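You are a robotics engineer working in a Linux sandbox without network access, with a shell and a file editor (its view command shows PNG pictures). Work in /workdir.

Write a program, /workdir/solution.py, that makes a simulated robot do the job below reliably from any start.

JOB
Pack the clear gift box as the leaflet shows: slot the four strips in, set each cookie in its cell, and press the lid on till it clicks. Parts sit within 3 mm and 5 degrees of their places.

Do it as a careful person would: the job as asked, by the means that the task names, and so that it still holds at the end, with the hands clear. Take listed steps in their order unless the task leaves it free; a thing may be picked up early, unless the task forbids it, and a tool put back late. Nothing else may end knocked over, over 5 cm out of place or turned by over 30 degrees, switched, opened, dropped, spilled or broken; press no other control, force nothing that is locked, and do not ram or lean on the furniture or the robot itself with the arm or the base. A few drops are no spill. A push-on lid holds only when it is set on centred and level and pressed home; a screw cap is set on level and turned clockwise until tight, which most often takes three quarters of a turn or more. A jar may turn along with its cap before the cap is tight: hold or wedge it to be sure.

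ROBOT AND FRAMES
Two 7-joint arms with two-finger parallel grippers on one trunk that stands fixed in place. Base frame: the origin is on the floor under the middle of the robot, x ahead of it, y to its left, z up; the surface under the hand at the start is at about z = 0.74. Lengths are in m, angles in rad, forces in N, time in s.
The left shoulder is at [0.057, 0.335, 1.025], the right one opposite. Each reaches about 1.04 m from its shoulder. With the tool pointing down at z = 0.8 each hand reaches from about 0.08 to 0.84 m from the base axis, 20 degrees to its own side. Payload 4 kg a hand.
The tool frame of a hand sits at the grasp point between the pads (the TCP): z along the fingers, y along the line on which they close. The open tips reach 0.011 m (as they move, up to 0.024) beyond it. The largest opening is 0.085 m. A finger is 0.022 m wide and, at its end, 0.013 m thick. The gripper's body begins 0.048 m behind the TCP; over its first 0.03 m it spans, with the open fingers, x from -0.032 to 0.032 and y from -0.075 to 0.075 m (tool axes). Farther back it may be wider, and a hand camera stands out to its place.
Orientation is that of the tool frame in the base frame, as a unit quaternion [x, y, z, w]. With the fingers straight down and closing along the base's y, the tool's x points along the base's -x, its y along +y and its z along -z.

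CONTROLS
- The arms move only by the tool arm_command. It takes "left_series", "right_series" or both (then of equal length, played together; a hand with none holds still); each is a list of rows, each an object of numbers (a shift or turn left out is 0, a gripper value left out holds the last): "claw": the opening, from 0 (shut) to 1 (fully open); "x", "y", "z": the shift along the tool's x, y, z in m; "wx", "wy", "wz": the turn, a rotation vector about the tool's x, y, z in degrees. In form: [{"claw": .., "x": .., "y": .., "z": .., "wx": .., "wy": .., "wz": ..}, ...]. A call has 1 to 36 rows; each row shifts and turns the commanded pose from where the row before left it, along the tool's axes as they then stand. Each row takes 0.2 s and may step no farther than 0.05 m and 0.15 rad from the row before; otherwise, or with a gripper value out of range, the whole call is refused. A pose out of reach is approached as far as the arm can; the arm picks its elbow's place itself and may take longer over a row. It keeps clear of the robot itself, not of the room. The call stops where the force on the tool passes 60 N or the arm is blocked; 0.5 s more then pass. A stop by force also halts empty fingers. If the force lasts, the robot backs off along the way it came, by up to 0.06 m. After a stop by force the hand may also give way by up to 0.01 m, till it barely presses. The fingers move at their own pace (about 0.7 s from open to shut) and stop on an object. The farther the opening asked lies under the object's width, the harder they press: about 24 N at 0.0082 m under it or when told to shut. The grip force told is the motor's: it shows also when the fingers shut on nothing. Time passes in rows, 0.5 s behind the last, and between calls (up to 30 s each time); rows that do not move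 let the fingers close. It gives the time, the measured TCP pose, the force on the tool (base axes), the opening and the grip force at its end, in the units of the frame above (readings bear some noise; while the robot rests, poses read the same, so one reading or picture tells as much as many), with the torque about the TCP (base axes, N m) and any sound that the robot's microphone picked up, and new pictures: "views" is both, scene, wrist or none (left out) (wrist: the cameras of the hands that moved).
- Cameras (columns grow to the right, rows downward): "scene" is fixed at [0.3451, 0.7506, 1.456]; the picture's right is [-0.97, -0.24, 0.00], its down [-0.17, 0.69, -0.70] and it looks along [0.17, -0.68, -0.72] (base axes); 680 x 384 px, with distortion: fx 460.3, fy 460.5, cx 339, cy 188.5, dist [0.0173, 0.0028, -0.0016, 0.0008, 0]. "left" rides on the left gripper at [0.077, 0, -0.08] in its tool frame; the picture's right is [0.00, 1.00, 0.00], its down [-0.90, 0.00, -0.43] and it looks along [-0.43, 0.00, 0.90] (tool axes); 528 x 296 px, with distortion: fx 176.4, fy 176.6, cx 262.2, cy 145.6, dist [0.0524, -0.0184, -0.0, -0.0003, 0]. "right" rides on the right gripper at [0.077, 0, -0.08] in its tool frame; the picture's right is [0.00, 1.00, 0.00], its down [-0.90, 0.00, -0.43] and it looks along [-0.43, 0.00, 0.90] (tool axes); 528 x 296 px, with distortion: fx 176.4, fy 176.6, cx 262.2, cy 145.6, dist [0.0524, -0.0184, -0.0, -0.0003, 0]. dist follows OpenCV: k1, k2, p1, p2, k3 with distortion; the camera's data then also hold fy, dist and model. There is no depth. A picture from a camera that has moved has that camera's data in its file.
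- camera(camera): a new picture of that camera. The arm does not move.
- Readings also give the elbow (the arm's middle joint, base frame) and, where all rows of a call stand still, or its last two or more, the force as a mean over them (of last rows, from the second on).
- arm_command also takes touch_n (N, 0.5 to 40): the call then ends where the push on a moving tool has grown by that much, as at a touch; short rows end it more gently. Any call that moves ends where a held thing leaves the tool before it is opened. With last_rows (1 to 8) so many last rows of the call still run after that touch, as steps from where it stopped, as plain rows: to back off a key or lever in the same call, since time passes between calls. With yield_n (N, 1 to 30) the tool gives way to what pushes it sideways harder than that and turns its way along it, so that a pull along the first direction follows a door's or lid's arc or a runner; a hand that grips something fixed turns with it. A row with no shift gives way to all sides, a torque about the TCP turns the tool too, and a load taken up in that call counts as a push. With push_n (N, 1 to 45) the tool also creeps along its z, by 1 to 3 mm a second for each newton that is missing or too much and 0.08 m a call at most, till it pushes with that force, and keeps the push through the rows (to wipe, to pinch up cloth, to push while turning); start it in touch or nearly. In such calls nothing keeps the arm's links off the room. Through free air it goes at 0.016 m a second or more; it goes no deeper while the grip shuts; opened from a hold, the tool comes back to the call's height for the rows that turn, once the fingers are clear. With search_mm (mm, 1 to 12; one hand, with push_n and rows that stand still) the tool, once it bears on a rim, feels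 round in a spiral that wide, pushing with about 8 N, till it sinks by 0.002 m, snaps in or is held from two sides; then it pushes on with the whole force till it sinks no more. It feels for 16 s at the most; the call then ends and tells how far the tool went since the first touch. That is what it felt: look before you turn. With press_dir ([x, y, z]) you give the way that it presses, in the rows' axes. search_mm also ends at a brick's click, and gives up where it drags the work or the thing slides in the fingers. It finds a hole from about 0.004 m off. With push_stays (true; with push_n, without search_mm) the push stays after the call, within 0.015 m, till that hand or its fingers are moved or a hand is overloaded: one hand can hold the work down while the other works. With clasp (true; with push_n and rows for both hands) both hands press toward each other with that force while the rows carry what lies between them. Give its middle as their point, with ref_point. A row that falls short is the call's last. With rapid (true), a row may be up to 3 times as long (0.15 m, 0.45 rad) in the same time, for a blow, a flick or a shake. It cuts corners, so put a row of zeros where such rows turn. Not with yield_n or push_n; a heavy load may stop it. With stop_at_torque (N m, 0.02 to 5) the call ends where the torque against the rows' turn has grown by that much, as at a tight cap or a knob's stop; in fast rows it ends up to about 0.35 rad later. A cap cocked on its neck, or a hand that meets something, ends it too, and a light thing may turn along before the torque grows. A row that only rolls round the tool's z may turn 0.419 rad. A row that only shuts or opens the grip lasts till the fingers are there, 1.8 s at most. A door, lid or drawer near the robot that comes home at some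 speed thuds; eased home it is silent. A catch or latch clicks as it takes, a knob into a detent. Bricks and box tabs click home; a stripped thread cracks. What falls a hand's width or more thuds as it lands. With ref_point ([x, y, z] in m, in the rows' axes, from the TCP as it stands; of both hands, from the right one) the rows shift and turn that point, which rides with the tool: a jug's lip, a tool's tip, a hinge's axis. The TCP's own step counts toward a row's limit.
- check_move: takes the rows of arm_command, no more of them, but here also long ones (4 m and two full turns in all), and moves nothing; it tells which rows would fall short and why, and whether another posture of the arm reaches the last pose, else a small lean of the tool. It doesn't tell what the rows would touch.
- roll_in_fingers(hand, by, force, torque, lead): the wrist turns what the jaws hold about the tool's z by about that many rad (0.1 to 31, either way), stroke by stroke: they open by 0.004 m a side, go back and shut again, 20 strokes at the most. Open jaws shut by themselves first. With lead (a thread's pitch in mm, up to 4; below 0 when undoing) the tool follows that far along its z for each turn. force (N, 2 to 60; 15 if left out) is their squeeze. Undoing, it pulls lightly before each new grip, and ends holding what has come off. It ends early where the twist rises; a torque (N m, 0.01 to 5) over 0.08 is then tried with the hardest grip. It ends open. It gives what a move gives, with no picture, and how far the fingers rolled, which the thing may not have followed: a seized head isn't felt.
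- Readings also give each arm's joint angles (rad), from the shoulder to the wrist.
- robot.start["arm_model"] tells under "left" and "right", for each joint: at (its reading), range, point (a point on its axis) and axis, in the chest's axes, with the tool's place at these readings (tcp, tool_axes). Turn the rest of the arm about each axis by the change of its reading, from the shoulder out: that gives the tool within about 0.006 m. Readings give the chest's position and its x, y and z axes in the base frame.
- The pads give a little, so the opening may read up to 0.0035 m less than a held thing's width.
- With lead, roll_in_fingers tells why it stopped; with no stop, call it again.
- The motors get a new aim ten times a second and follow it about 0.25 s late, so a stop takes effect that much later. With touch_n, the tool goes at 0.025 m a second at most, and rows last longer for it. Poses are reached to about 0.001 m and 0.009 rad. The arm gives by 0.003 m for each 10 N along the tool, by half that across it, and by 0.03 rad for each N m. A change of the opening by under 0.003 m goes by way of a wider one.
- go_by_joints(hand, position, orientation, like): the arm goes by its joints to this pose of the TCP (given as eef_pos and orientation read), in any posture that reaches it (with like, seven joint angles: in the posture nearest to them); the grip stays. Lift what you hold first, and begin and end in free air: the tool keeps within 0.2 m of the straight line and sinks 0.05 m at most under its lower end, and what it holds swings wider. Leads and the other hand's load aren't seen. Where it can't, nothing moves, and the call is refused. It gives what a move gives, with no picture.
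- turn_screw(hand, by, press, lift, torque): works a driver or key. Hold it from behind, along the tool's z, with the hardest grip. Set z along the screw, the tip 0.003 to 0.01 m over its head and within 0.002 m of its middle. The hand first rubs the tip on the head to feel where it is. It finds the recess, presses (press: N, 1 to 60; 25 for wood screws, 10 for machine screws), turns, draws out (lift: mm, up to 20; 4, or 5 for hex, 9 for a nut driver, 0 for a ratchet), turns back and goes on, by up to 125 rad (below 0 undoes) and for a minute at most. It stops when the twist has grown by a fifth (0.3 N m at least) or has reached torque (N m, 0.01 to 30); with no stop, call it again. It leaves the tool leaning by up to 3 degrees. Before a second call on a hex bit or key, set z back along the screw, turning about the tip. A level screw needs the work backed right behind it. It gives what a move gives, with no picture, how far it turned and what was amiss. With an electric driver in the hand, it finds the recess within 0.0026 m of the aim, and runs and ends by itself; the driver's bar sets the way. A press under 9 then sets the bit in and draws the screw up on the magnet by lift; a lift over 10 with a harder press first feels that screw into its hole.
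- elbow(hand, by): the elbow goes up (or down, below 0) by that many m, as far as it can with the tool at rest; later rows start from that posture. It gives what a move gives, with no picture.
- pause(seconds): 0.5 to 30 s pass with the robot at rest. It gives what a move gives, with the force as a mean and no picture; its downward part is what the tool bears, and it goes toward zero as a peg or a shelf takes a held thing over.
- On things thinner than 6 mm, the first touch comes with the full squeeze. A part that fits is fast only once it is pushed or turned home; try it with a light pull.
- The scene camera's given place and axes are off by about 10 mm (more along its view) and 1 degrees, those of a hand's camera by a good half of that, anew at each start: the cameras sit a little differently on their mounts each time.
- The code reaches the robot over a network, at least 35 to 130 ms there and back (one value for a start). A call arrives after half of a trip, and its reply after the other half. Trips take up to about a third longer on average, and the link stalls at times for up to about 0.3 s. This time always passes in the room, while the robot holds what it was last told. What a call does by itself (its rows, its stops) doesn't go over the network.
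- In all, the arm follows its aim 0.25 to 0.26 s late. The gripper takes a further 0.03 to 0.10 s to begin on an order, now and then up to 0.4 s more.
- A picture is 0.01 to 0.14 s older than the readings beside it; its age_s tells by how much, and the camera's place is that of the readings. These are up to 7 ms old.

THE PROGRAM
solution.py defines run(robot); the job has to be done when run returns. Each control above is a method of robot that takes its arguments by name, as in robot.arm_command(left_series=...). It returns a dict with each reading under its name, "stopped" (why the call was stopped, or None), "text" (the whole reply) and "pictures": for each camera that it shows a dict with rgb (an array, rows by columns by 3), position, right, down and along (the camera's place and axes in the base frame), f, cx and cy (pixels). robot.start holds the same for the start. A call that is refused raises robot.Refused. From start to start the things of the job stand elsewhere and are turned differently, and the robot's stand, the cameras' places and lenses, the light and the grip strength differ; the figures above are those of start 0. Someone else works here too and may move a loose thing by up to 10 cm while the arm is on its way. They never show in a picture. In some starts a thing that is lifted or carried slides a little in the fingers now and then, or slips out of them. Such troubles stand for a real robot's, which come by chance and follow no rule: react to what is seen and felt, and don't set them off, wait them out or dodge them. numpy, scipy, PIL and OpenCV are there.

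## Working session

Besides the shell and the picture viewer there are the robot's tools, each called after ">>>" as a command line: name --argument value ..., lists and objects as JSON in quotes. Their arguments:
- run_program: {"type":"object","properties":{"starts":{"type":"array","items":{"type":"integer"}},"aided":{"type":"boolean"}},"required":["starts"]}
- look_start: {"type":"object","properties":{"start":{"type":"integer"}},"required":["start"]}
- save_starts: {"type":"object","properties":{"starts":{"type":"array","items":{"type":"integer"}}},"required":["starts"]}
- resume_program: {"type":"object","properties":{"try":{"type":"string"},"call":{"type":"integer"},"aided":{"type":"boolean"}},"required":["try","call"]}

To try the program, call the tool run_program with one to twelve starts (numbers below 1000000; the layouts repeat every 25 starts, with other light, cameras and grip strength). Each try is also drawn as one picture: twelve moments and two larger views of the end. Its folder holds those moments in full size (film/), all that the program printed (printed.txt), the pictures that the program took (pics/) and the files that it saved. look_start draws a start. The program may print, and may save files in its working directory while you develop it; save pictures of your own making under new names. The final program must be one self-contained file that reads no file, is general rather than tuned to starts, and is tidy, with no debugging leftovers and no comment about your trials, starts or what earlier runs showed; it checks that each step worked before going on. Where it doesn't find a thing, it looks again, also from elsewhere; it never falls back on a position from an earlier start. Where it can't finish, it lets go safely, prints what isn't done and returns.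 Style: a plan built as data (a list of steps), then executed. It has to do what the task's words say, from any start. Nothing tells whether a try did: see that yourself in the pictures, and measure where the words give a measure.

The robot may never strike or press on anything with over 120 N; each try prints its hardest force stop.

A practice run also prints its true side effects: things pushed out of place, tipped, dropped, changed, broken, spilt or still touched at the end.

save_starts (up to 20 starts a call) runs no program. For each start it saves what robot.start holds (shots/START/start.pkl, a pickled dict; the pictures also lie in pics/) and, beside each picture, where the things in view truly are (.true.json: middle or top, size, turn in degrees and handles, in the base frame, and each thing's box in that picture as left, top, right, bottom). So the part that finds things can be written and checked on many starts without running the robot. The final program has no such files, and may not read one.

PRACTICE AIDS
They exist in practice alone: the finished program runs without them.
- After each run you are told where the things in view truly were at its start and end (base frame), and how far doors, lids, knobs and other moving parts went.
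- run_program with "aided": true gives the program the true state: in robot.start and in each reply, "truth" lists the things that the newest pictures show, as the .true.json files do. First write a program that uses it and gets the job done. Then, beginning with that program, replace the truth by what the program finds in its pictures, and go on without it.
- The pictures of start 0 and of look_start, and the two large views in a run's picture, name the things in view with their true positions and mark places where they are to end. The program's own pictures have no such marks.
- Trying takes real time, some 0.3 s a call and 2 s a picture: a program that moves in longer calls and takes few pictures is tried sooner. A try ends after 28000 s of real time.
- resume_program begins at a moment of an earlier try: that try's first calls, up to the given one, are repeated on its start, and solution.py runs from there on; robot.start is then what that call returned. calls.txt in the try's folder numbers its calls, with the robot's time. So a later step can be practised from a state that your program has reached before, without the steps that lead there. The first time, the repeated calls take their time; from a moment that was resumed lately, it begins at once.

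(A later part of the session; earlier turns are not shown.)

```bash
cd /workdir/dev; cat src/b_box.py src/c_strips.py src/d_cookies.py src/e_lid.py; cat ev.py
```

```text
# ---------------------------------------------------------------- the box

FLOOR = TABLE + 4 * MM
FLOOR_HALF = 77.2 * MM
RIM = TABLE + 36 * MM
GROOVE = 26.6 * MM
CELL = 53.3 * MM


def floor_edge(points, eye):
    """The floor's edge shows between the ribs, and only from inside its wall."""
    size = abs(points[:, :2])
    along = size.min(1)
    facing = (np.sign(points[:, :2]) * eye[:2])[np.arange(len(points)), size.argmax(1)]
    return (abs(along - GROOVE) > 13 * MM) & (along < 69 * MM) & (facing < 64 * MM)


def white_on_table(inside, outside):
    return (inside - outside)[..., 0] / 14 * (outside[..., 1] > 0.3 * inside[..., 1]) * (inside[..., 2] > 0.7 * inside[..., 0])


BOX = Shape(block((-FLOOR_HALF, FLOOR_HALF), (-FLOOR_HALF, FLOOR_HALF), (0,)), white_on_table, floor_edge)


def along_line(chart, offset, step):
    """At each point of a chart, its mean along a line that passes at an offset in x or in y."""
    length, axis = round(0.14 / step), abs(offset[:2]).argmax()
    return cv2.blur(np.roll(chart, -round(offset[axis] / step), axis), (length, 2) if axis == 0 else (2, length))


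def spot_box(view, around, near_yaw, strips, half=0.3):
    """The pose at which a square of the floor's size is whiter than all round it, and red at its strips."""
    step, best = 2.5 * MM, (0.0, None)
    margin = round((FLOOR_HALF + 13 * MM) / step)
    for yaw in near_yaw + np.arange(-45, 45, 3) * DEG:
        rgb, free, points = view.chart(pose_of(*around[:2], FLOOR, yaw), half, step)
        white, sides = np.log(rgb.min(2) + 20), []
        for axis, sign in product((0, 1), (1, -1)):
            rise = np.clip(np.roll(white, sign * 8, axis) - white, -0.3, 0.3) * free
            sides.append(along_line(rise, sign * margin * step * np.eye(2)[axis], step))
        score = np.maximum(np.min(sides, 0) + np.mean(sides, 0), 0)
        if strips:
            rgb, free, _ = view.chart(pose_of(*around[:2], FLOOR + 18 * MM, yaw), half, step)
            red = np.clip(redness(rgb), 0, 0.25) * free
            score += len(strips) * np.min([along_line(red, strip.corners.mean(0), step) for strip in strips], 0)
        score = score[margin:-margin, margin:-margin]
        index = np.unravel_index(score.argmax(), score.shape)
        if score[index] > best[0]:
            best = score[index], pose_of(*points[margin:, margin:][index], yaw)
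    if best[1] is None:
        return None
    pose, agreement = fit([view], [BOX, *strips], best[1], [0.01, 0.01, 0.01, 0.1, 0, 0])
    print("DEV spot", round(best[0], 2), round(agreement, 2))
    return at_height(pose, FLOOR) if agreement > 0.6 else None


def in_box(box, places, margin=10 * MM):
    return abs(local(box, places)[..., :2]).max(-1) < FLOOR_HALF + margin


def fit_box(view, guess, strips):
    """The box's pose by its floor, with the strips that are in it as a guide; None if they disagree."""
    pose, agreement = fit([view], [BOX, *strips], guess, [0.01, 0.01, 0, 0.1, 0, 0])
    pose, floor_agreement = fit([view], [BOX], pose, [0.003, 0.003, 0, 0.02, 0, 0], (2.5,))
    print("DEV box", np.round((pose - guess)[:4] * 1000, 1), round(agreement, 2), round(floor_agreement, 2))
    return pose if agreement > 0.65 else None


def calibrate(hand, box):
    """Find how the camera sits on the hand from views of the box's floor; False if they disagree."""
    views = []
    for turn, height, pitch, roll in [(20, 0.21, 5, 0), (60, 0.17, -22, 0), (100, 0.17, 0, 22),
                                      (130, 0.25, 5, 0), (160, 0.17, -10, -22), (200, 0.17, 8, 0),
                                      (240, 0.21, -22, 0)]:
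        yaw = hand.bearing(box) + hand.side * turn * DEG
        spot = carry(pose_of(*box[:3], yaw), [-0.015 - 0.001 * max(pitch + 22, 0), 0, 0])
        hand.travel(hand.viewpoint(spot, height, yaw, pitch * DEG, roll * DEG))
        views.append(hand.look())
    box, agreement = fit(views, [BOX], box, [0.02, 0.02, 0.002, 0.1, 0, 0] + [0.01] * 3 + [0.015] * 3,
                         reaches=(18, 9, 4, 2.5))
    print("DEV calib", hand.name, (box * 1000).round(1), (views[0].mount * 1000).round(1), round(agreement, 2))
    if agreement < 0.85:
        return False
    hand.mount = views[0].mount
    hand.level += box[2] - FLOOR
    hand.pose[2] -= box[2] - FLOOR
    hand.aim[2] -= box[2] - FLOOR
    return True


# ---------------------------------------------------------------- strips

STRIP_HALF = 77 * MM
STRIP_WIDTH = 3 * MM
STRIP_HEIGHT = 24 * MM
RACK_TOP = TABLE + 32 * MM
STRIP_TOP = FLOOR + STRIP_HEIGHT
STRIP_HELD = pose_of(z=-9 * MM)
STRIP_OPENING = 20 * MM


def crimson(rgb):
    return rgb[..., 0] - 2 * rgb[..., 1] + rgb[..., 2]


def redness(rgb):
    return crimson(rgb) / (rgb.sum(-1) + 30)


def red_on_other(inside, outside):
    return (crimson(inside) - crimson(outside)) / 9 * (redness(inside) > 0.08)


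def pink_on_other(inside, outside):
    return (crimson(inside) - crimson(outside)) / 4 * (redness(inside) > 0)


def top_edge(points, eye):
    return points[:, 2] > STRIP_HEIGHT - 0.1 * MM


STRIP = Shape(block((-STRIP_HALF, STRIP_HALF), (-1.5 * MM, 1.5 * MM), (-STRIP_HEIGHT, 0)), red_on_other)


def groove(turn, side):
    """Where the middle of a strip's top belongs in the box."""
    return compose(pose_of(yaw=turn), pose_of(0, side * GROOVE, STRIP_HEIGHT))


def slotted(turn, side):
    """A strip as a part of the box; its top edge shows even through the lid."""
    return Shape(carry(groove(turn, side), STRIP.corners), pink_on_other, top_edge)


def spot_strip(view, box, half=0.25):
    """The rough pose of the reddest ridge of a strip's length outside the box; None if there is none."""
    best = (0.1, None)
    for yaw in np.arange(0, 180, 3) * DEG:
        rgb, free, points = view.chart(pose_of(*view.eye[:2], RACK_TOP - 6 * MM, yaw), half, 2 * MM)
        red = np.minimum(redness(rgb), 0.3) * free * ~in_box(box, points, 25 * MM)
        red = cv2.blur(cv2.dilate(red, np.ones((1, 2))), (1, 24))
        ridge = red - np.maximum(np.minimum(np.roll(red, 5, 1), np.roll(red, -5, 1)), 0)
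        score = np.min([np.roll(ridge, shift, 0) for shift in (-24, 0, 24)], axis=0)[36:-36]
        index = np.unravel_index(score.argmax(), score.shape)
        if score[index] > best[0]:
            best = score[index], pose_of(*points[36:][index], yaw)
    return best[1]


def red_bars(view, around, half=0.2):
    """Rough poses of the red things of a strip's length that stand in a view."""
    rgb, free, points = view.chart(pose_of(*around[:2], RACK_TOP - STRIP_HEIGHT / 2), half, MM)
    red = cv2.morphologyEx(np.uint8((redness(rgb) > 0.2) & free), cv2.MORPH_CLOSE, np.ones((7, 7)))
    _, labels, stats, _ = cv2.connectedComponentsWithStats(red)
    bars = []
    for label in np.flatnonzero(stats[:, cv2.CC_STAT_AREA] > 300):
        spots = points[labels == label][:, :2]
        axes = np.linalg.eigh(np.cov(spots.T))[1]
        low, high = np.percentile(spots @ axes, [0.5, 99.5], axis=0)
        width, length = high - low
        if label and 0.13 < length < 0.19 and width < 0.04:
            bars.append(pose_of(*axes @ (low + high) / 2, RACK_TOP, np.arctan2(axes[1, 1], axes[0, 1])))
    return bars


def notches_up(view, strip):
    """Whether a strip, seen aslant, has its two notches in its upper edge; None if that is unclear."""
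    gaps = []
    for depth in (3 * MM, STRIP_HEIGHT - 3 * MM):
        face = np.sign(local(strip, view.eye)[1]) * (1.5 * MM if depth > STRIP_HEIGHT / 2 else -1.5 * MM)
        along = np.arange(-10, 10.1, 0.5) * MM
        points = [[(side * GROOVE + x, face, -depth) for x in along] for side in (1, -1)]
        red = redness(view.colours(view.pixels(carry(strip, points)))[0])
        gaps.append((np.median(red, 1) - red[:, abs(along) < 4 * MM].min(1)).mean())
    return gaps[0] > gaps[1] if abs(gaps[0] - gaps[1]) > 0.05 else None


# ---------------------------------------------------------------- cookies

COOKIE_WIDTH = 35 * MM
COOKIE_WAIST = 12.5 * MM
COOKIE_HEIGHT = 26 * MM
COOKIE_FOOT = TABLE + 2 * MM
COOKIE_OPENING = 50 * MM
COOKIE_BOUND = 0.36
SLIDE_OPENING = 12 * MM
PINCH_PITCHES = np.arange(0, -41, -4) * DEG


def yellowness(rgb):
    return ((rgb[..., 0] + rgb[..., 1]) / 2 - rgb[..., 2]) / (rgb.sum(-1) + 30)


def yellow_on_other(inside, outside):
    return (yellowness(inside) - yellowness(outside)) / 0.025


def dark_on_light(inside, outside):
    return (outside - inside)[..., 1] / 8 * (inside[..., 1] < 0.75 * outside[..., 1])


def light_on_dark(inside, outside):
    return (inside - outside).mean(-1) / 6


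def dome(radius, widest=13):
    return lathe((radius, widest), (radius - 0.6, widest + 3), (radius / 2 + 4.5, 21), (7.3, 25), (3, 26))


COOKIES = {"white": Shape(dome(14.7), light_on_dark),
           "yellow": Shape(dome(16.4, 15.5), yellow_on_other),
           "brown": Shape(dome(17.2), dark_on_light)}


def ring(radius, z, count=24):
    turns = np.linspace(0, 2 * np.pi, count, endpoint=False)
    return np.c_[radius * np.cos(turns), radius * np.sin(turns), np.full(count, z)]


def kind_of(view, pose):
    """Which cookie stands at a pose, by the colour of its dome and the mark on its top."""
    flank, free = view.colours(view.pixels(carry(pose, ring(10 * MM, 22 * MM))))
    top = view.colours(view.pixels(carry(pose, np.vstack([ring(r * MM, COOKIE_HEIGHT) for r in (0.5, 2, 3.5)]))))[0]
    flank, light = np.median(flank, axis=0), np.median(view.rgb[..., 1])
    mark = top[:, 1] / (flank[1] + 1)
    if free.mean() < 0.8:
        return None
    if yellowness(flank) > 0.19 and redness(flank) < 0.05 and mark.min() < 0.95:
        return "yellow"
    if flank[1] < 0.5 * light and mark.max() > 2:
        return "brown"
    if yellowness(flank) < 0.07 and abs(redness(flank)) < 0.04 and flank[1] > 0.8 * light and mark.min() > 0.85:
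        return "white"
    return None


def round_things(view, half):
    """Poses near the point under a camera at which something of a cookie's size stands out."""
    step = 2 * MM
    rgb, free, points = view.chart(pose_of(*view.eye[:2], TABLE + 17 * MM), half, step)
    shade = cv2.GaussianBlur(np.log(rgb + 25), (0, 0), 1)
    steps = []
    for way in ring(1, 0, 16)[:, :2]:
        inner, edge, outer = (np.roll(shade, np.int32(np.round(-way * radius * MM / step)), (0, 1)) for radius in (11, 17, 23))
        steps.append(np.maximum(np.linalg.norm(inner - outer, axis=2), np.linalg.norm(inner - edge, axis=2)))
    score = cv2.GaussianBlur(np.sort(steps, axis=0)[1:7].mean(0), (0, 0), 1.5) * free
    peaks = (score == cv2.dilate(score, np.ones((13, 13)))) & (score > 0.06)
    peaks &= np.linalg.norm((points - view.eye)[..., :2], axis=2) < half - 24 * MM
    return [pose_of(*point[:2], COOKIE_FOOT) for point in points[peaks]]


def fit_cookie(view, kind, guess):
    """The pose of a cookie of a kind near a guess, and how well it agrees with the view."""
    shape = COOKIES[kind]
    _, pixels, normals = outline(view, shape, guess)
    shifts = block(np.arange(-10.5, 11, 1.5), np.arange(-10.5, 11, 1.5), (0,)) * MM
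    pixels = pixels + (view.pixels(guess[:3] + shifts) - view.pixels(guess[:3]))[:, None]
    contrast = shape.contrast(view.colours(pixels - normals)[0], view.colours(pixels + normals)[0])
    scores = np.clip(contrast, -1, 3).sum(1) / max(len(normals), 20)
    if scores.max() < 0.6:
        return guess, 0.0
    pose, agreement = fit([view], [shape], guess + pose_of(*shifts[scores.argmax()]), [0.004, 0.004, 0, 0, 0, 0], (3, 2.5))
    return pose, agreement * (kind_of(view, pose) == kind)


def spot_cookies(view, kind, box, half):
    """The cookies of a kind that a view shows outside the box: their poses, and how sure each is."""
    fits = [fit_cookie(view, kind, guess) for guess in round_things(view, half) if not in_box(box, guess[:3])]
    return [(pose, agreement) for pose, agreement in fits if agreement > 0.6 and pose[1] < COOKIE_BOUND]


def pinch_point(pitch):
    """Where a cookie's waist lies in the hand: close to the tips, and to their lower corner."""
    return np.array([-9 * MM * np.sin(pitch), 0, 3 * MM - fingertip(COOKIE_WIDTH)])


def pinch_pose(place, yaw, pitch, held=None):
    """The hand's pose that brings a cookie's waist to a place."""
    pose = pose_of(*place[:3], yaw, pitch)
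    return np.r_[carry(pose, -(pinch_point(pitch) if held is None else held)), pose[3:]]


def pinch_yaws(hand, place, pitch):
    """The yaws with which a hand at a pitch reaches a cookie on the table, and gets there."""
    def reached(yaw):
        return all(hand.reaches(pinch_pose([*place[:2], TABLE + z], yaw, pitch)) for z in (COOKIE_WAIST, 70 * MM))
    return list(filter(reached, hand.yaws(place, 0.0, 7.5 * DEG)))


def least_pitch(hand, *places):
    """The smallest pitch with which a hand has a choice of yaws at all of some places."""
    return next((pitch for pitch in PINCH_PITCHES if all(len(pinch_yaws(hand, place, pitch)) > 4 for place in places)), -np.inf)


def clutter(view, cookie, yaw):
    """How many edges there are where the open fingers would come down beside a cookie."""
    rgb, free, _ = view.chart(pose_of(*cookie[:2], TABLE + 10 * MM, yaw), 44 * MM, 2 * MM)
    shade = np.log(rgb + 25)
    edges = np.hypot(*(np.linalg.norm(np.gradient(shade, axis=axis), axis=2) for axis in (0, 1))) * free
    return np.clip(edges[14:31, np.r_[:11, 34:45]] - 0.04, 0, 0.15).mean()


def release_pose(box, seat, yaw, pitch, held):
    """The lowest pose over a cell in which the opening fingers stay clear of strips and walls."""
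    pose = pinch_pose(seat, yaw, pitch, held)
    tip = -fingertip(COOKIE_WIDTH)
    fingers = carry(pose, block((-11 * MM, 11 * MM), (-35 * MM, 35 * MM), (tip, tip + 10 * MM)))
    inside = abs(local(box, fingers)[:, :2]).max() < FLOOR_HALF - MM
    return at_height(pose, pose[2] + (STRIP_TOP if inside else RIM) + 2 * MM - fingers[:, 2].min())


# ---------------------------------------------------------------- the lid

LID_HALF = 84.5 * MM
LID_TOP = TABLE + 12 * MM
LID_HOME = RIM + 3 * MM
LID_HELD = pose_of(z=-29 * MM)
KNOB_WIDTH = 27 * MM


def grey_on_table(inside, outside):
    return (crimson(inside) - crimson(outside)) / 5 * (redness(inside) < 0.06) * (yellowness(outside) < 0.08)


def lid_edge(points, eye):
    return abs(points[:, :2]).min(1) < LID_HALF - 6 * MM


LID = Shape(block((-LID_HALF, LID_HALF), (-LID_HALF, LID_HALF), (-1.5 * MM, 0)), grey_on_table, lid_edge)
KNOB = Shape(lathe((19, 0), (19, 1.5), (13.5, 27.5), (11.5, 29.5)), yellow_on_other)


def turn_lid(view, pose):
    """The lid's pose with the yaw at which its rim stands out best round the knob, and how well."""
    along = np.linspace(-70, 70, 15) * MM
    yaws = np.arange(-45, 45, 1.5) * DEG
    sides = [[carry(pose_of(yaw=yaw + side * QUARTER), np.c_[np.full(15, LID_HALF + across), along, np.zeros(15)])
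              for across in (-5 * MM, 5 * MM)] for yaw, side in product(yaws, range(4))]
    colours, free = view.colours(view.pixels(carry(pose, np.array(sides))))
    steps = np.clip(grey_on_table(colours[:, 0], colours[:, 1]), -2, 2) / 2 * free.all(1)
    scores = steps.reshape(len(yaws), -1).mean(1)
    best = (np.roll(scores, 1) + scores + np.roll(scores, -1)).argmax()
    return compose(pose, pose_of(yaw=yaws[best])), scores[best]


def spot_lid(view, around, box, half=0.25):
    """The pose of the lid on the table, found by its golden knob; None if it is not in view."""
    rgb, free, points = view.chart(pose_of(*around[:2], LID_TOP + 12 * MM), half, 2 * MM)
    gold = (yellowness(rgb) > 0.17) & free & ~in_box(box, points)
    count, labels, stats, _ = cv2.connectedComponentsWithStats(cv2.morphologyEx(np.uint8(gold), cv2.MORPH_CLOSE, np.ones((3, 3))))
    lids = []
    for label in range(1, count):
        if 120 < stats[label, cv2.CC_STAT_AREA] < 700:
            guess = pose_of(*points[labels == label].mean(0)[:2], LID_TOP)
            lids.append(turn_lid(view, fit([view], [KNOB], guess, [0.005, 0.005, 0, 0, 0, 0], (5, 2.5))[0]))
    lid, score = max(lids, key=lambda item: item[1], default=(None, 0))
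    return lid if score > 0.5 else None


from dv import *
def errors(T):
    B=[t for t in T if 'gift box' in t['name']]
    if not B: return None
    box=pose_of(*B[0]['centre'],B[0]['yaw']*DEG); out={}
    for t in T:
        p=local(box,np.array(t['centre']))
        if abs(p[:2]).max()>0.085: continue
        if 'cookie' in t['name'] and 'tray' not in t['name']:
            out.setdefault('c',[]).append(round(np.linalg.norm(p[:2]-np.round(p[:2]/CELL)*CELL)*1000,1)); out.setdefault('tilt',[]).append(t['tilt'])
        if 'strip' in t['name']: out.setdefault('s',[]).append((round((abs(p[:2]).max()-GROOVE)*1000,1),round(p[2]*1000,1)))
        if 'lid' in t['name']: out['lid']=(p*1000).round(1).tolist(),t['tilt']
    out['tilt']=max(out.get('tilt',[0]))
    return out
if __name__=='__main__':
  for run in sys.argv[1:]:
    V,C=load(run)
    T=[r['truth'] for n,k,r in C if r.get('truth')]
    print(run,errors(T[-1]) if T else None)
```

>>> run_program --starts '[38,39]' --aided true

```text
start 38: the program ran to its end; ended at 726 s after 313 calls; force stops 0; side effects: none; picture: runs/023_start38/film.png
truly, at the start (base frame, m): clear gift box middle [0.533, 0.197, 0.758], turned -97.0 degrees; red divider strip middle [0.685, 0.312, 0.76], turned -61.0 degrees; red divider strip middle [0.714, 0.328, 0.76], turned -61.0 degrees; red divider strip middle [0.743, 0.344, 0.76], turned -61.0 degrees; red divider strip middle [0.772, 0.36, 0.76], turned -61.0 degrees; white sugar cookie middle [0.68, 0.172, 0.753], turned 41.0 degrees; yellow pineapple cookie middle [0.532, 0.041, 0.757], turned 162.0 degrees; yellow pineapple cookie middle [0.641, -0.155, 0.753], turned 5.0 degrees; yellow pineapple cookie middle [0.522, -0.137, 0.753],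 turned -165.0 degrees; yellow pineapple cookie middle [0.694, -0.139, 0.753], turned 96.0 degrees; brown cocoa cookie middle [0.453, -0.114, 0.753], turned -118.0 degrees; brown cocoa cookie middle [0.832, -0.093, 0.753], turned 104.0 degrees; brown cocoa cookie middle [0.637, 0.005, 0.757], turned -32.0 degrees; brown cocoa cookie middle [0.742, 0.105, 0.753], turned 3.0 degrees; clear square lid middle [0.512, 0.498, 0.76], turned -83.0 degrees; green dotted ring middle [0.497, -0.403, 0.765], turned -90.0 degrees
truly, at the end (base frame, m): clear gift box middle [0.532, 0.195, 0.758], turned -98.0 degrees; red divider strip middle [0.507, 0.199, 0.756], turned -98.0 degrees; red divider strip middle [0.559, 0.192, 0.756], turned -98.0 degrees; red divider strip middle [0.536, 0.222, 0.756], turned -8.0 degrees; red divider strip middle [0.529, 0.17, 0.756], turned -8.0 degrees; white sugar cookie middle [0.533, 0.195, 0.757], turned 43.0 degrees; yellow pineapple cookie middle [0.478, 0.202, 0.757], turned 163.0 degrees; yellow pineapple cookie middle [0.538, 0.248, 0.757], turned -34.0 degrees; yellow pineapple cookie middle [0.527, 0.142, 0.757], turned -75.0 degrees; yellow pineapple cookie middle [0.585, 0.189, 0.757], turned -70.0 degrees; brown cocoa cookie middle [0.472, 0.149, 0.757], turned -121.0 degrees; brown cocoa cookie middle [0.577, 0.135, 0.757], turned 103.0 degrees; brown cocoa cookie middle [0.487, 0.256, 0.757], turned -35.0 degrees; brown cocoa cookie middle [0.592, 0.24, 0.757], turned 5.0 degrees; clear square lid middle [0.532, 0.195, 0.787], turned -98.0 degrees; green dotted ring middle [0.497, -0.403, 0.765], turned -90.0 degrees
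313 The box is packed and shut.

start 39: the program ran to its end; ended at 648 s after 286 calls; force stops 0; side effects: none; picture: runs/023_start39/film.png
truly, at the start (base frame, m): 
truly, at the end (base frame, m): clear gift box middle [0.47, 0.027, 0.758], turned -93.0 degrees; red divider strip middle [0.443, 0.028, 0.756], turned -93.0 degrees; red divider strip middle [0.496, 0.026, 0.756], turned -93.0 degrees; red divider strip middle [0.471, 0.054, 0.756], turned -3.0 degrees; red divider strip middle [0.468, 0.0, 0.756], turned -3.0 degrees; white sugar cookie middle [0.47, 0.027, 0.757], turned -142.0 degrees; yellow pineapple cookie middle [0.416, 0.03, 0.757], turned -21.0 degrees; yellow pineapple cookie middle [0.467, -0.027, 0.757], turned -174.0 degrees; yellow pineapple cookie middle [0.472, 0.08, 0.757], turned -155.0 degrees; yellow pineapple cookie middle [0.524, 0.024, 0.757], turned -43.0 degrees; brown cocoa cookie middle [0.415, -0.023, 0.757], turned 83.0 degrees; brown cocoa cookie middle [0.52, -0.03, 0.757], turned -18.0 degrees; brown cocoa cookie middle [0.527, 0.076, 0.757], turned -168.0 degrees; brown cocoa cookie middle [0.421, 0.083, 0.757], turned 141.0 degrees; clear square lid middle [0.47, 0.027, 0.787], turned 87.0 degrees; yellow fluted disc middle [0.447, -0.467, 0.761], turned -90.0 degrees
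128 set a white cookie in cell (0, 0): the white cookie is no longer where it was seen
286 The box is packed and shut.
```

```bash
cd /workdir/dev; python3 ev.py 023_start38 023_start39; cat ../runs/023_start38/dev.txt | cut -c1-170 | head -170
```

```text
023_start38 {'s': [(np.float64(-1.3), np.float64(-2.0)), (np.float64(0.6), np.float64(-2.0)), (np.float64(0.7), np.float64(-2.0)), (np.float64(-1.4), np.float64(-2.0))], 'c': [np.float64(1.0), np.float64(1.3), np.float64(1.4), np.float64(2.4), np.float64(1.4), np.float64(0.7), np.float64(0.4), np.float64(0.9), np.float64(0.4)], 'tilt': 0, 'lid': ([0.0, 0.0, 29.0], 0)}
023_start39 {'s': [(np.float64(0.4), np.float64(-2.0)), (np.float64(-0.6), np.float64(-2.0)), (np.float64(0.4), np.float64(-2.0)), (np.float64(0.5), np.float64(-2.0))], 'c': [np.float64(0.0), np.float64(0.8), np.float64(0.8), np.float64(0.8), np.float64(0.8), np.float64(1.1), np.float64(1.1), np.float64(1.7), np.float64(1.4)], 'tilt': 0, 'lid': ([0.0, 0.0, 29.0], 0)}
  6 done bring the arms into posture
  8 spot 0.32 0.46
 10 spot 0.2 0.36
 12 spot 0.46 0.99
 26 calib right [ 533.   196.9  743.6 -124.2   -0.     0. ] [-3.   4.8  9.4  0.5 11.6 -2.2] 0.96
 26 done measure the right camera on the box
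 29 spot 0.6 1.0
 43 calib left [ 532.6  196.9  743.6 -123.6   -0.     0. ] [  8.5  -0.5 -15.1  -1.2   2.5 -11. ] 0.99
 43 done measure the left camera on the box
 49 strip [684.9 311.9 772.  119.2  -0.    0. ] 0.93
 51 take strip [-0.  -0.2 -0.2  0.2 -0.2  0.1] 0.0031 [-1.  -0.9  0.2]
 54 box [  1.3   5.7   0.  -13. ] 0.99 0.99
 54 held [ 0.3  0.5 -9.  -0.1 -0.  -0. ] 0.62
 56 held [ 0.3  0.6 -9.   0.1 -0.  -0. ] 0.53
 56 stands [0.  0.1 0.1] 1.0
 58 entry [ 0.5 -0.3 26.3 -0.1 -0.   0.2] False
 59 home [ 0.5 -0.5 -0.1 -0.3 -0.1  0.1] [-0.3  0.5  1.3]
 61 done slot in the near strip, notches up
 63 pressed 0.4 [0.7 0.7 1.8]
 63 done press down the near strip, notches up
 67 strip [713.5 328.  772.  119.4  -0.    0. ] 0.97
 69 take strip [-0.2  0.1  1.6  0.1  0.   0. ] 0.0029 [ 0.2 -0.1  0.8]
 72 box [ 0.9 -0.6  0.  -6.9] 0.97 0.98
 72 held [ 0.1  0.5 -9.  -0.  -0.   0. ] 0.59
 74 held [ 0.1 -0.1 -9.  -0.1 -0.   0. ] 0.48
 74 stands [-0.2  0.7  0. ] 0.99
 76 entry [-0.5 -0.8 32.4  0.1 -0.2 -0. ] True
 78 entry [ 0.2 -0.1 26.4  0.1 -0.2 -0. ] False
 79 home [-0.3  0.1  1.5  0.1  0.   0. ] [-0.5  0.5  0. ]
 81 done slot in the far strip, notches up
 83 pressed 0.1 [ 0.7 -0.4  1.4]
 83 done press down the far strip, notches up
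 87 strip [741.6 344.1 772.  119.5  -0.    0. ] 0.98
 89 take strip [-0.8  0.7 -0.5 -0.2  0.1  0.1] 0.0024 [ 0.1 -0.2  0.8]
 92 box [-1.3 -0.6  0.   3.3] 0.96 0.98
 92 held [-1.1  0.3 -9.  -0.1 -0.  -0. ] 0.76
 94 held [-1.2  0.3 -9.  -0.  -0.   0. ] 0.95
 94 stands [ 0.2 -0.2 -0. ] 0.9
 96 entry [-1.2  0.3 26.7 -0.2 -0.4  0.1] False
 97 home [-0.3  0.3 -1.1 -0.2 -0.1  0.1] [-0.2 -0.2  1. ]
 99 done slot in the left strip, notches down
101 pressed 0.4 [0.4 0.1 1.6]
101 done press down the left strip, notches down
105 strip [770.1 359.9 772.  119.3  -0.    0. ] 0.98
107 take strip [-0.1 -0.2  0.2  0.   0.   0.2] 0.0028 [ 1.3  0.3 -0.2]
110 box [-0.   0.7  0.  -4.4] 0.98 0.99
110 held [ 0.1  0.5 -9.   0.1 -0.   0. ] 0.59
112 held [-0.1  0.3 -9.  -0.  -0.  -0. ] 0.81
112 stands [0.2 0.2 0.1] 0.96
114 entry [-0.9 -0.4 27.3  0.1 -0.1  0.1] False
115 home [-0.1  0.3  0.1  0.1 -0.   0.1] [-0.2  1.  -0.9]
117 done slot in the right strip, notches down
119 pressed 0.5 [0.3 0.6 0.8]
119 done press down the right strip, notches down
122 sightings [ 0.38 -0.02] {'w': [], 'y': [[532, 42], [519, -134]], 'b': [[452, -113]]}
124 sightings [ 0.38 -0.22] {'w': [], 'y': [[532, 42], [520, -138]], 'b': [[452, -114]]}
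126 sightings [ 0.64 -0.22] {'w': [], 'y': [[532, 42], [523, -138], [640, -156], [694, -140]], 'b': [[454, -114]]}
128 sightings [ 0.64 -0.02] {'w': [], 'y': [[523, -134], [532, 42], [640, -153], [693, -137]], 'b': [[454, -112], [831, -92], [637, 6]]}
131 sightings [0.68 0.14] {'w': [[680, 171]], 'y': [[523, -134], [532, 42], [640, -153], [693, -137]], 'b': [[454, -112], [831, -92], [637, 6], [742, 105]]}
133 cookie white left [680.3 172.1] 0.94
135 hover 0 0.002 [0. 0.] 0.88
137 take white cookie [ 0.2 -0.1  1.2  0.1 -0.1  0. ] 0.0349 [-0.6  0.1 -0.1]
140 stands [0.4 0.7 0.1] 0.83
141 drop (0, 0) 49 [-0.1 -0.8  0.1  0.1 -0.1  0. ] False
143 done set a white cookie in cell (0, 0)
145 box [-0.5 -0.1  0.  -0.8] 1.0 0.99
145 landed (0, 0) [ 0.3 -0.1] 0.88
145 done centre the cookie in cell (0, 0)
148 cookie yellow right [ 694.3 -139.1] 1.0
150 hover -8 0.005 [-1.7  0.2] 0.91
152 take yellow cookie [ 0.3 -0.2  1.3  0.1  0.2 -0.2] 0.0345 [ 0.7 -0.7 -0.5]
155 stands [0.  0.7 0.1] 0.83
156 drop (1, 0) 50 [ 0.5 -0.6  0.6  0.1 -0.2  0.1] False
158 done set a yellow cookie in cell (1, 0)
160 box [0.6 0.1 0.  0.3] 0.98 0.95
160 landed (1, 0) [2.9 0.1] 1.0
163 slide [-2.9 -0.1] -0.8 True
167 box [-0.4 -0.2  0.   0.7] 0.99 0.99
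167 landed (1, 0) [-0.7  0.4] 0.94
167 done centre the cookie in cell (1, 0)
170 cookie yellow right [ 640.5 -155. ] 1.0
172 hover -8 0.008 [-0.7  1.9] 0.98
174 take yellow cookie [-0.6  0.3  1.1  0.1 -0.1 -0. ] 0.0347 [ 0.5  0.1 -0.4]
177 stands [ 0.   0.2 -0.1] 0.81
178 drop (0, 1) 50 [ 0.2  1.6  0.8 -0.2 -0.2 -0.1] False
180 done set a yellow cookie in cell (0, 1)
182 box [-0.   0.5  0.  -2. ] 1.0 1.0
182 landed (0, 1) [ 1.3 -1. ] 1.0
182 done centre the cookie in cell (0, 1)
184 cookie yellow right [531.9  41.5] 0.9
186 hover 0 0.007 [ 0.5 -0.4] 0.85
188 take yellow cookie [-0.4 -0.6 -0.  -0.1  0.  -0.2] 0.0351 [-0.4  0.1  0.3]
191 stands [ 0.5 -0.   0.2] 0.98
192 drop (-1, 0) 49 [-0.8 -0.6 -0.2 -0.1 -0.   0. ] False
194 done set a yellow cookie in cell (-1, 0)
196 box [ 0.1 -0.3  0.   1. ] 0.98 0.92
196 landed (-1, 0) [-1.1 -0.1] 1.0
196 done centre the cookie in cell (-1, 0)
198 cookie yellow right [ 522.  -137.3] 1.0
200 hover 0 0.003 [ 2.2 -1.1] 0.91
202 take yellow cookie [-0.5 -0.6 -0.6  0.1 -0.1  0.1] 0.0351 [-0.3  0.3  0.9]
205 stands [0.3 0.6 0.1] 0.97
206 drop (0, -1) 49 [-0.3 -0.4  1.  -0.1  0.1 -0.1] False
208 done set a yellow cookie in cell (0, -1)
210 box [-0.2  0.2  0.  -1. ] 0.97 0.92
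210 landed (0, -1) [ 0.9 -0.8] 1.0
210 done centre the cookie in cell (0, -1)
213 cookie brown left [742.  105.2] 1.0
215 hover -4 0.007 [-0.1 -1.4] 0.85
217 take brown cookie [ 0.1  0.4 -0.9  0.2  0.2  0.1] 0.0352 [-0.8  0.3  0.2]
220 stands [0.  0.4 0.2] 0.96
221 drop (1, 1) 58 [ 0.  -1.6 -0.2 -0.   0.1 -0.2] False
223 done set a brown cookie in cell (1, 1)
225 box [ 0.2 -0.3  0.   2.8] 0.94 0.82
225 landed (1, 1) [-0.3 -1.4] 1.0
225 done centre the cookie in cell (1, 1)
227 cookie brown left [636.8   4.5] 1.0
229 hover 0 0.004 [1.  0.9] 0.75
231 take brown cookie [0.3 0.8 0.9 0.1 0.3 0. ] 0.0355 [-0.4 -0.1  0.4]
234 stands [ 0.9  0.5 -0.1] 0.9
235 drop (-1, 1) 57 [ 0.2  1.3 -0.5  0.1  0.1  0.1] False
237 done set a brown cookie in cell (-1, 1)
239 box [-0.4 -0.1  0.   0.9] 0.9 0.72
239 landed (-1, 1) [0.5 1.7] 0.96
241 slide [-0.5 -1.7] -0.6 True
245 box [ 0.5  0.2  0.  -0.9] 0.93 0.78
245 landed (-1, 1) [-0.3  0.4] 1.0
245 done centre the cookie in cell (-1, 1)
248 cookie brown right [832.5 -92.3] 1.0
250 hover -20 0.009 [ 0.1 -0.1] 1.0
252 take brown cookie [ 0.4 -0.1  1.5 -0.3 -0.1 -0.3] 0.0353 [ 0.3  0.5 -0.5]
255 stands [-0.3  1.1 -0.1] 0.96
256 drop (1, -1) 59 [ 0.4  0.4  0.5 -0.3 -0.1 -0.3] False
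258 done set a brown cookie in cell (1, -1)
260 box [-0.1  0.3  0.  -3.3] 0.96 0.89
260 landed (1, -1) [-2.7  2.4] 1.0
262 slide [ 2.7 -2.4] -0.7 True
266 box [0.1 0.  0.  0.4] 0.95 0.84
266 landed (1, -1) [-0.9 -1.3] 1.0
266 done centre the cookie in cell (1, -1)
268 cookie brown right [ 452.8 -113.6] 1.0
270 hover 0 0.005 [-0.6  1.5] 0.84
272 take brown cookie [ 0.5  0.7  0.9 -0.   0.2 -0. ] 0.0352 [-0.5 -1.2  0.7]
275 stands [ 0.7 -0.1  0.2] 0.96
276 drop (-1, -1) 57 [-0.5 -0.1 -1.  -0.   0.1 -0. ] False
278 done set a brown cookie in cell (-1, -1)
280 box [-0.6  0.2  0.  -0.6] 0.9 0.75
280 landed (-1, -1) [-0.4 -0.5] 1.0
280 done centre the cookie in cell (-1, -1)
282 box [-0.1 -0.1  0.   0.2] 0.89 0.74
282 landed (0, 0) [ 0.4 -0.8] 0.97
282 landed (1, 0) [-0.3  0.5] 1.0
282 landed (0, 1) [ 1.6 -1.3] 1.0
282 landed (-1, 0) [-0.9 -0.3] 1.0
282 landed (0, -1) [ 1.  -1.1] 1.0
282 landed (1, 1) [ 0.2 -1.1] 1.0
282 landed (-1, 1) [-0.   0.4] 1.0
282 landed (1, -1) [-0.7 -1.4] 1.0
282 landed (-1, -1) [-0.5 -0.4] 1.0
285 slide [-1.6  1.3] -0.5 True
289 box [ 0.4 -0.9  0.   4.2] 0.87 0.58
289 landed (0, 0) [-0.  0.] 0.84
289 landed (1, 0) [-0.5  0.5] 1.0
289 landed (0, 1) [-1.6  0.3] 0.89
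289 landed (-1, 0) [-1.   0.3] 0.98
289 landed (0, -1) [ 1.  -0.5] 0.76
289 landed (1, 1) [-0.1 -1.3] 1.0
289 landed (-1, 1) [-0.   0.5] 1.0
289 landed (1, -1) [-1.4 -1. ] 0.94
289 landed (-1, -1) [-1.3 -0.6] 0.0
```

View /workdir/runs/023_start38/film.png

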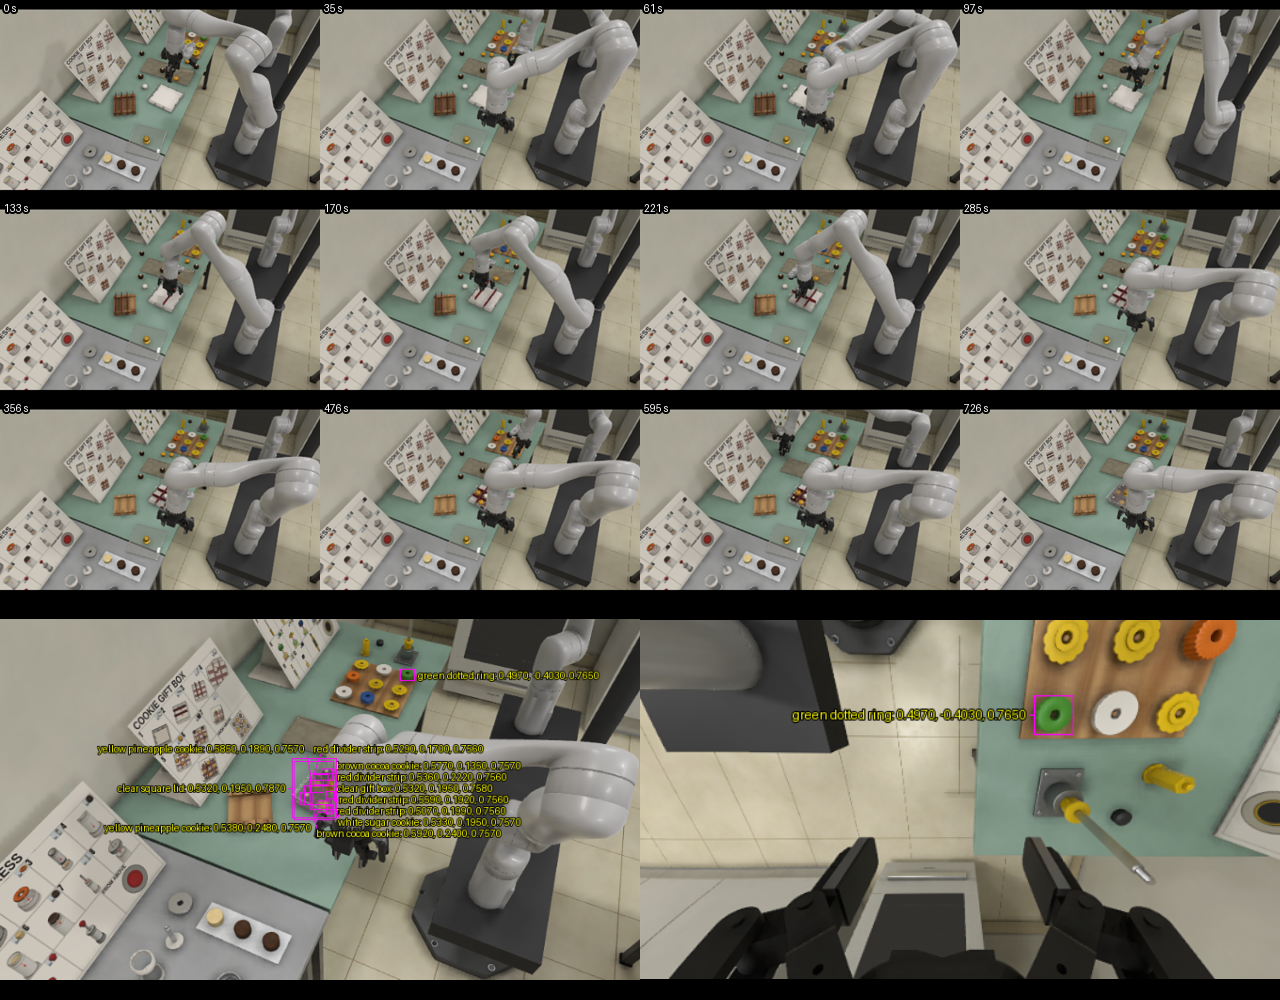

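```bash
cd /workdir/dev; cat ../runs/023_start38/dev.txt | cut -c1-170 | tail -28; grep -n "pressed\|lid\|held" ../runs/023_start39/dev.txt | cut -c1-150; sed -n '/ 11[0-9] /,/ 14[0-9] /p' ../runs/023_start39/dev.txt | cut -c1-150
```

```text
282 landed (-1, 1) [-0.   0.4] 1.0
282 landed (1, -1) [-0.7 -1.4] 1.0
282 landed (-1, -1) [-0.5 -0.4] 1.0
285 slide [-1.6  1.3] -0.5 True
289 box [ 0.4 -0.9  0.   4.2] 0.87 0.58
289 landed (0, 0) [-0.  0.] 0.84
289 landed (1, 0) [-0.5  0.5] 1.0
289 landed (0, 1) [-1.6  0.3] 0.89
289 landed (-1, 0) [-1.   0.3] 0.98
289 landed (0, -1) [ 1.  -0.5] 0.76
289 landed (1, 1) [-0.1 -1.3] 1.0
289 landed (-1, 1) [-0.   0.5] 1.0
289 landed (1, -1) [-1.4 -1. ] 0.94
289 landed (-1, -1) [-1.3 -0.6] 0.0
291 landed (-1, -1) [-0.9  0.1] 0.9
291 done check all cookies
293 box [-0.1  0.4  0.  -1.3] 0.86 0.6
299 lid [512.1 498.9 752.   97.   -0.    0. ] 0.74
301 take lid [-0.  -1.  -0.4 -0.1  0.1  0.1] 0.0269 [ 0.  -0.7  0.4]
304 held [  1.3  -0.  -29.1   0.   -0.1  -0. ] 0.82
304 stands [ 0.8  1.  -0. ] 0.87
306 held [  1.3   0.  -29.    0.   -0.    0. ] 0.9
307 lid touch [-0.4  0.3  1.1 -0.1  0.   0.1] None
308 lid press 14 [-0.1 -0.   1.1 -0.1  0.   0.1] [-0.6  0.3  1.7] None
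309 HEARD snap
309 lid press 22 [ 0.5 -0.4 -0.3 -0.1  0.   0.1] [-1.2 -0.5  0.2] snap
312 done press the lid on
313 The box is packed and shut.
11: 50 held [ 0.7  0.2 -9.  -0.  -0.   0. ] 0.99
12: 52 held [ 0.6  0.1 -9.  -0.1  0.   0. ] 0.99
18: 61 pressed 0.2 [-0.9 -0.1  1.6]
23: 70 held [-0.1  0.2 -9.  -0.1 -0.   0. ] 0.99
24: 72 held [-0.   0.2 -9.  -0.1 -0.   0. ] 1.0
29: 79 pressed 0.5 [ 0.4 -0.4  1.1]
34: 88 held [-0.   0.4 -9.   0.1  0.  -0. ] 0.93
35: 90 held [-0.2  0.4 -9.   0.1  0.  -0. ] 0.96
40: 97 pressed 0.3 [-0.6  0.7  1.8]
45:106 held [-1.   0.4 -9.   0.1 -0.   0. ] 0.93
46:108 held [-1.1  0.4 -9.   0.1 -0.  -0. ] 0.9
52:117 pressed 0.3 [ 0.2 -0.2  1.3]
155:272 lid [506.4 298.3 752.   69.   -0.    0. ] 0.84
156:274 take lid [ 1.8  0.9  0.3 -0.2 -0.2 -0. ] 0.0267 [-0.5 -0.6 -0.2]
157:277 held [ -1.2   0.2 -29.7   0.3   0.3  -0. ] 0.87
159:279 held [ -1.2  -0.  -29.9   0.3   0.4   0. ] 0.86
160:280 lid touch [ 1.1 -0.6  1.4  0.1  0.3 -0.1] None
161:281 lid press 14 [ 0.9 -0.7  1.2  0.1  0.2 -0. ] [0.5 0.5 1.3] None
163:282 lid press 22 [-0.1 -0.2 -0.   0.2  0.2 -0.2] [-0.6  1.8  2. ] snap
164:285 done press the lid on
```

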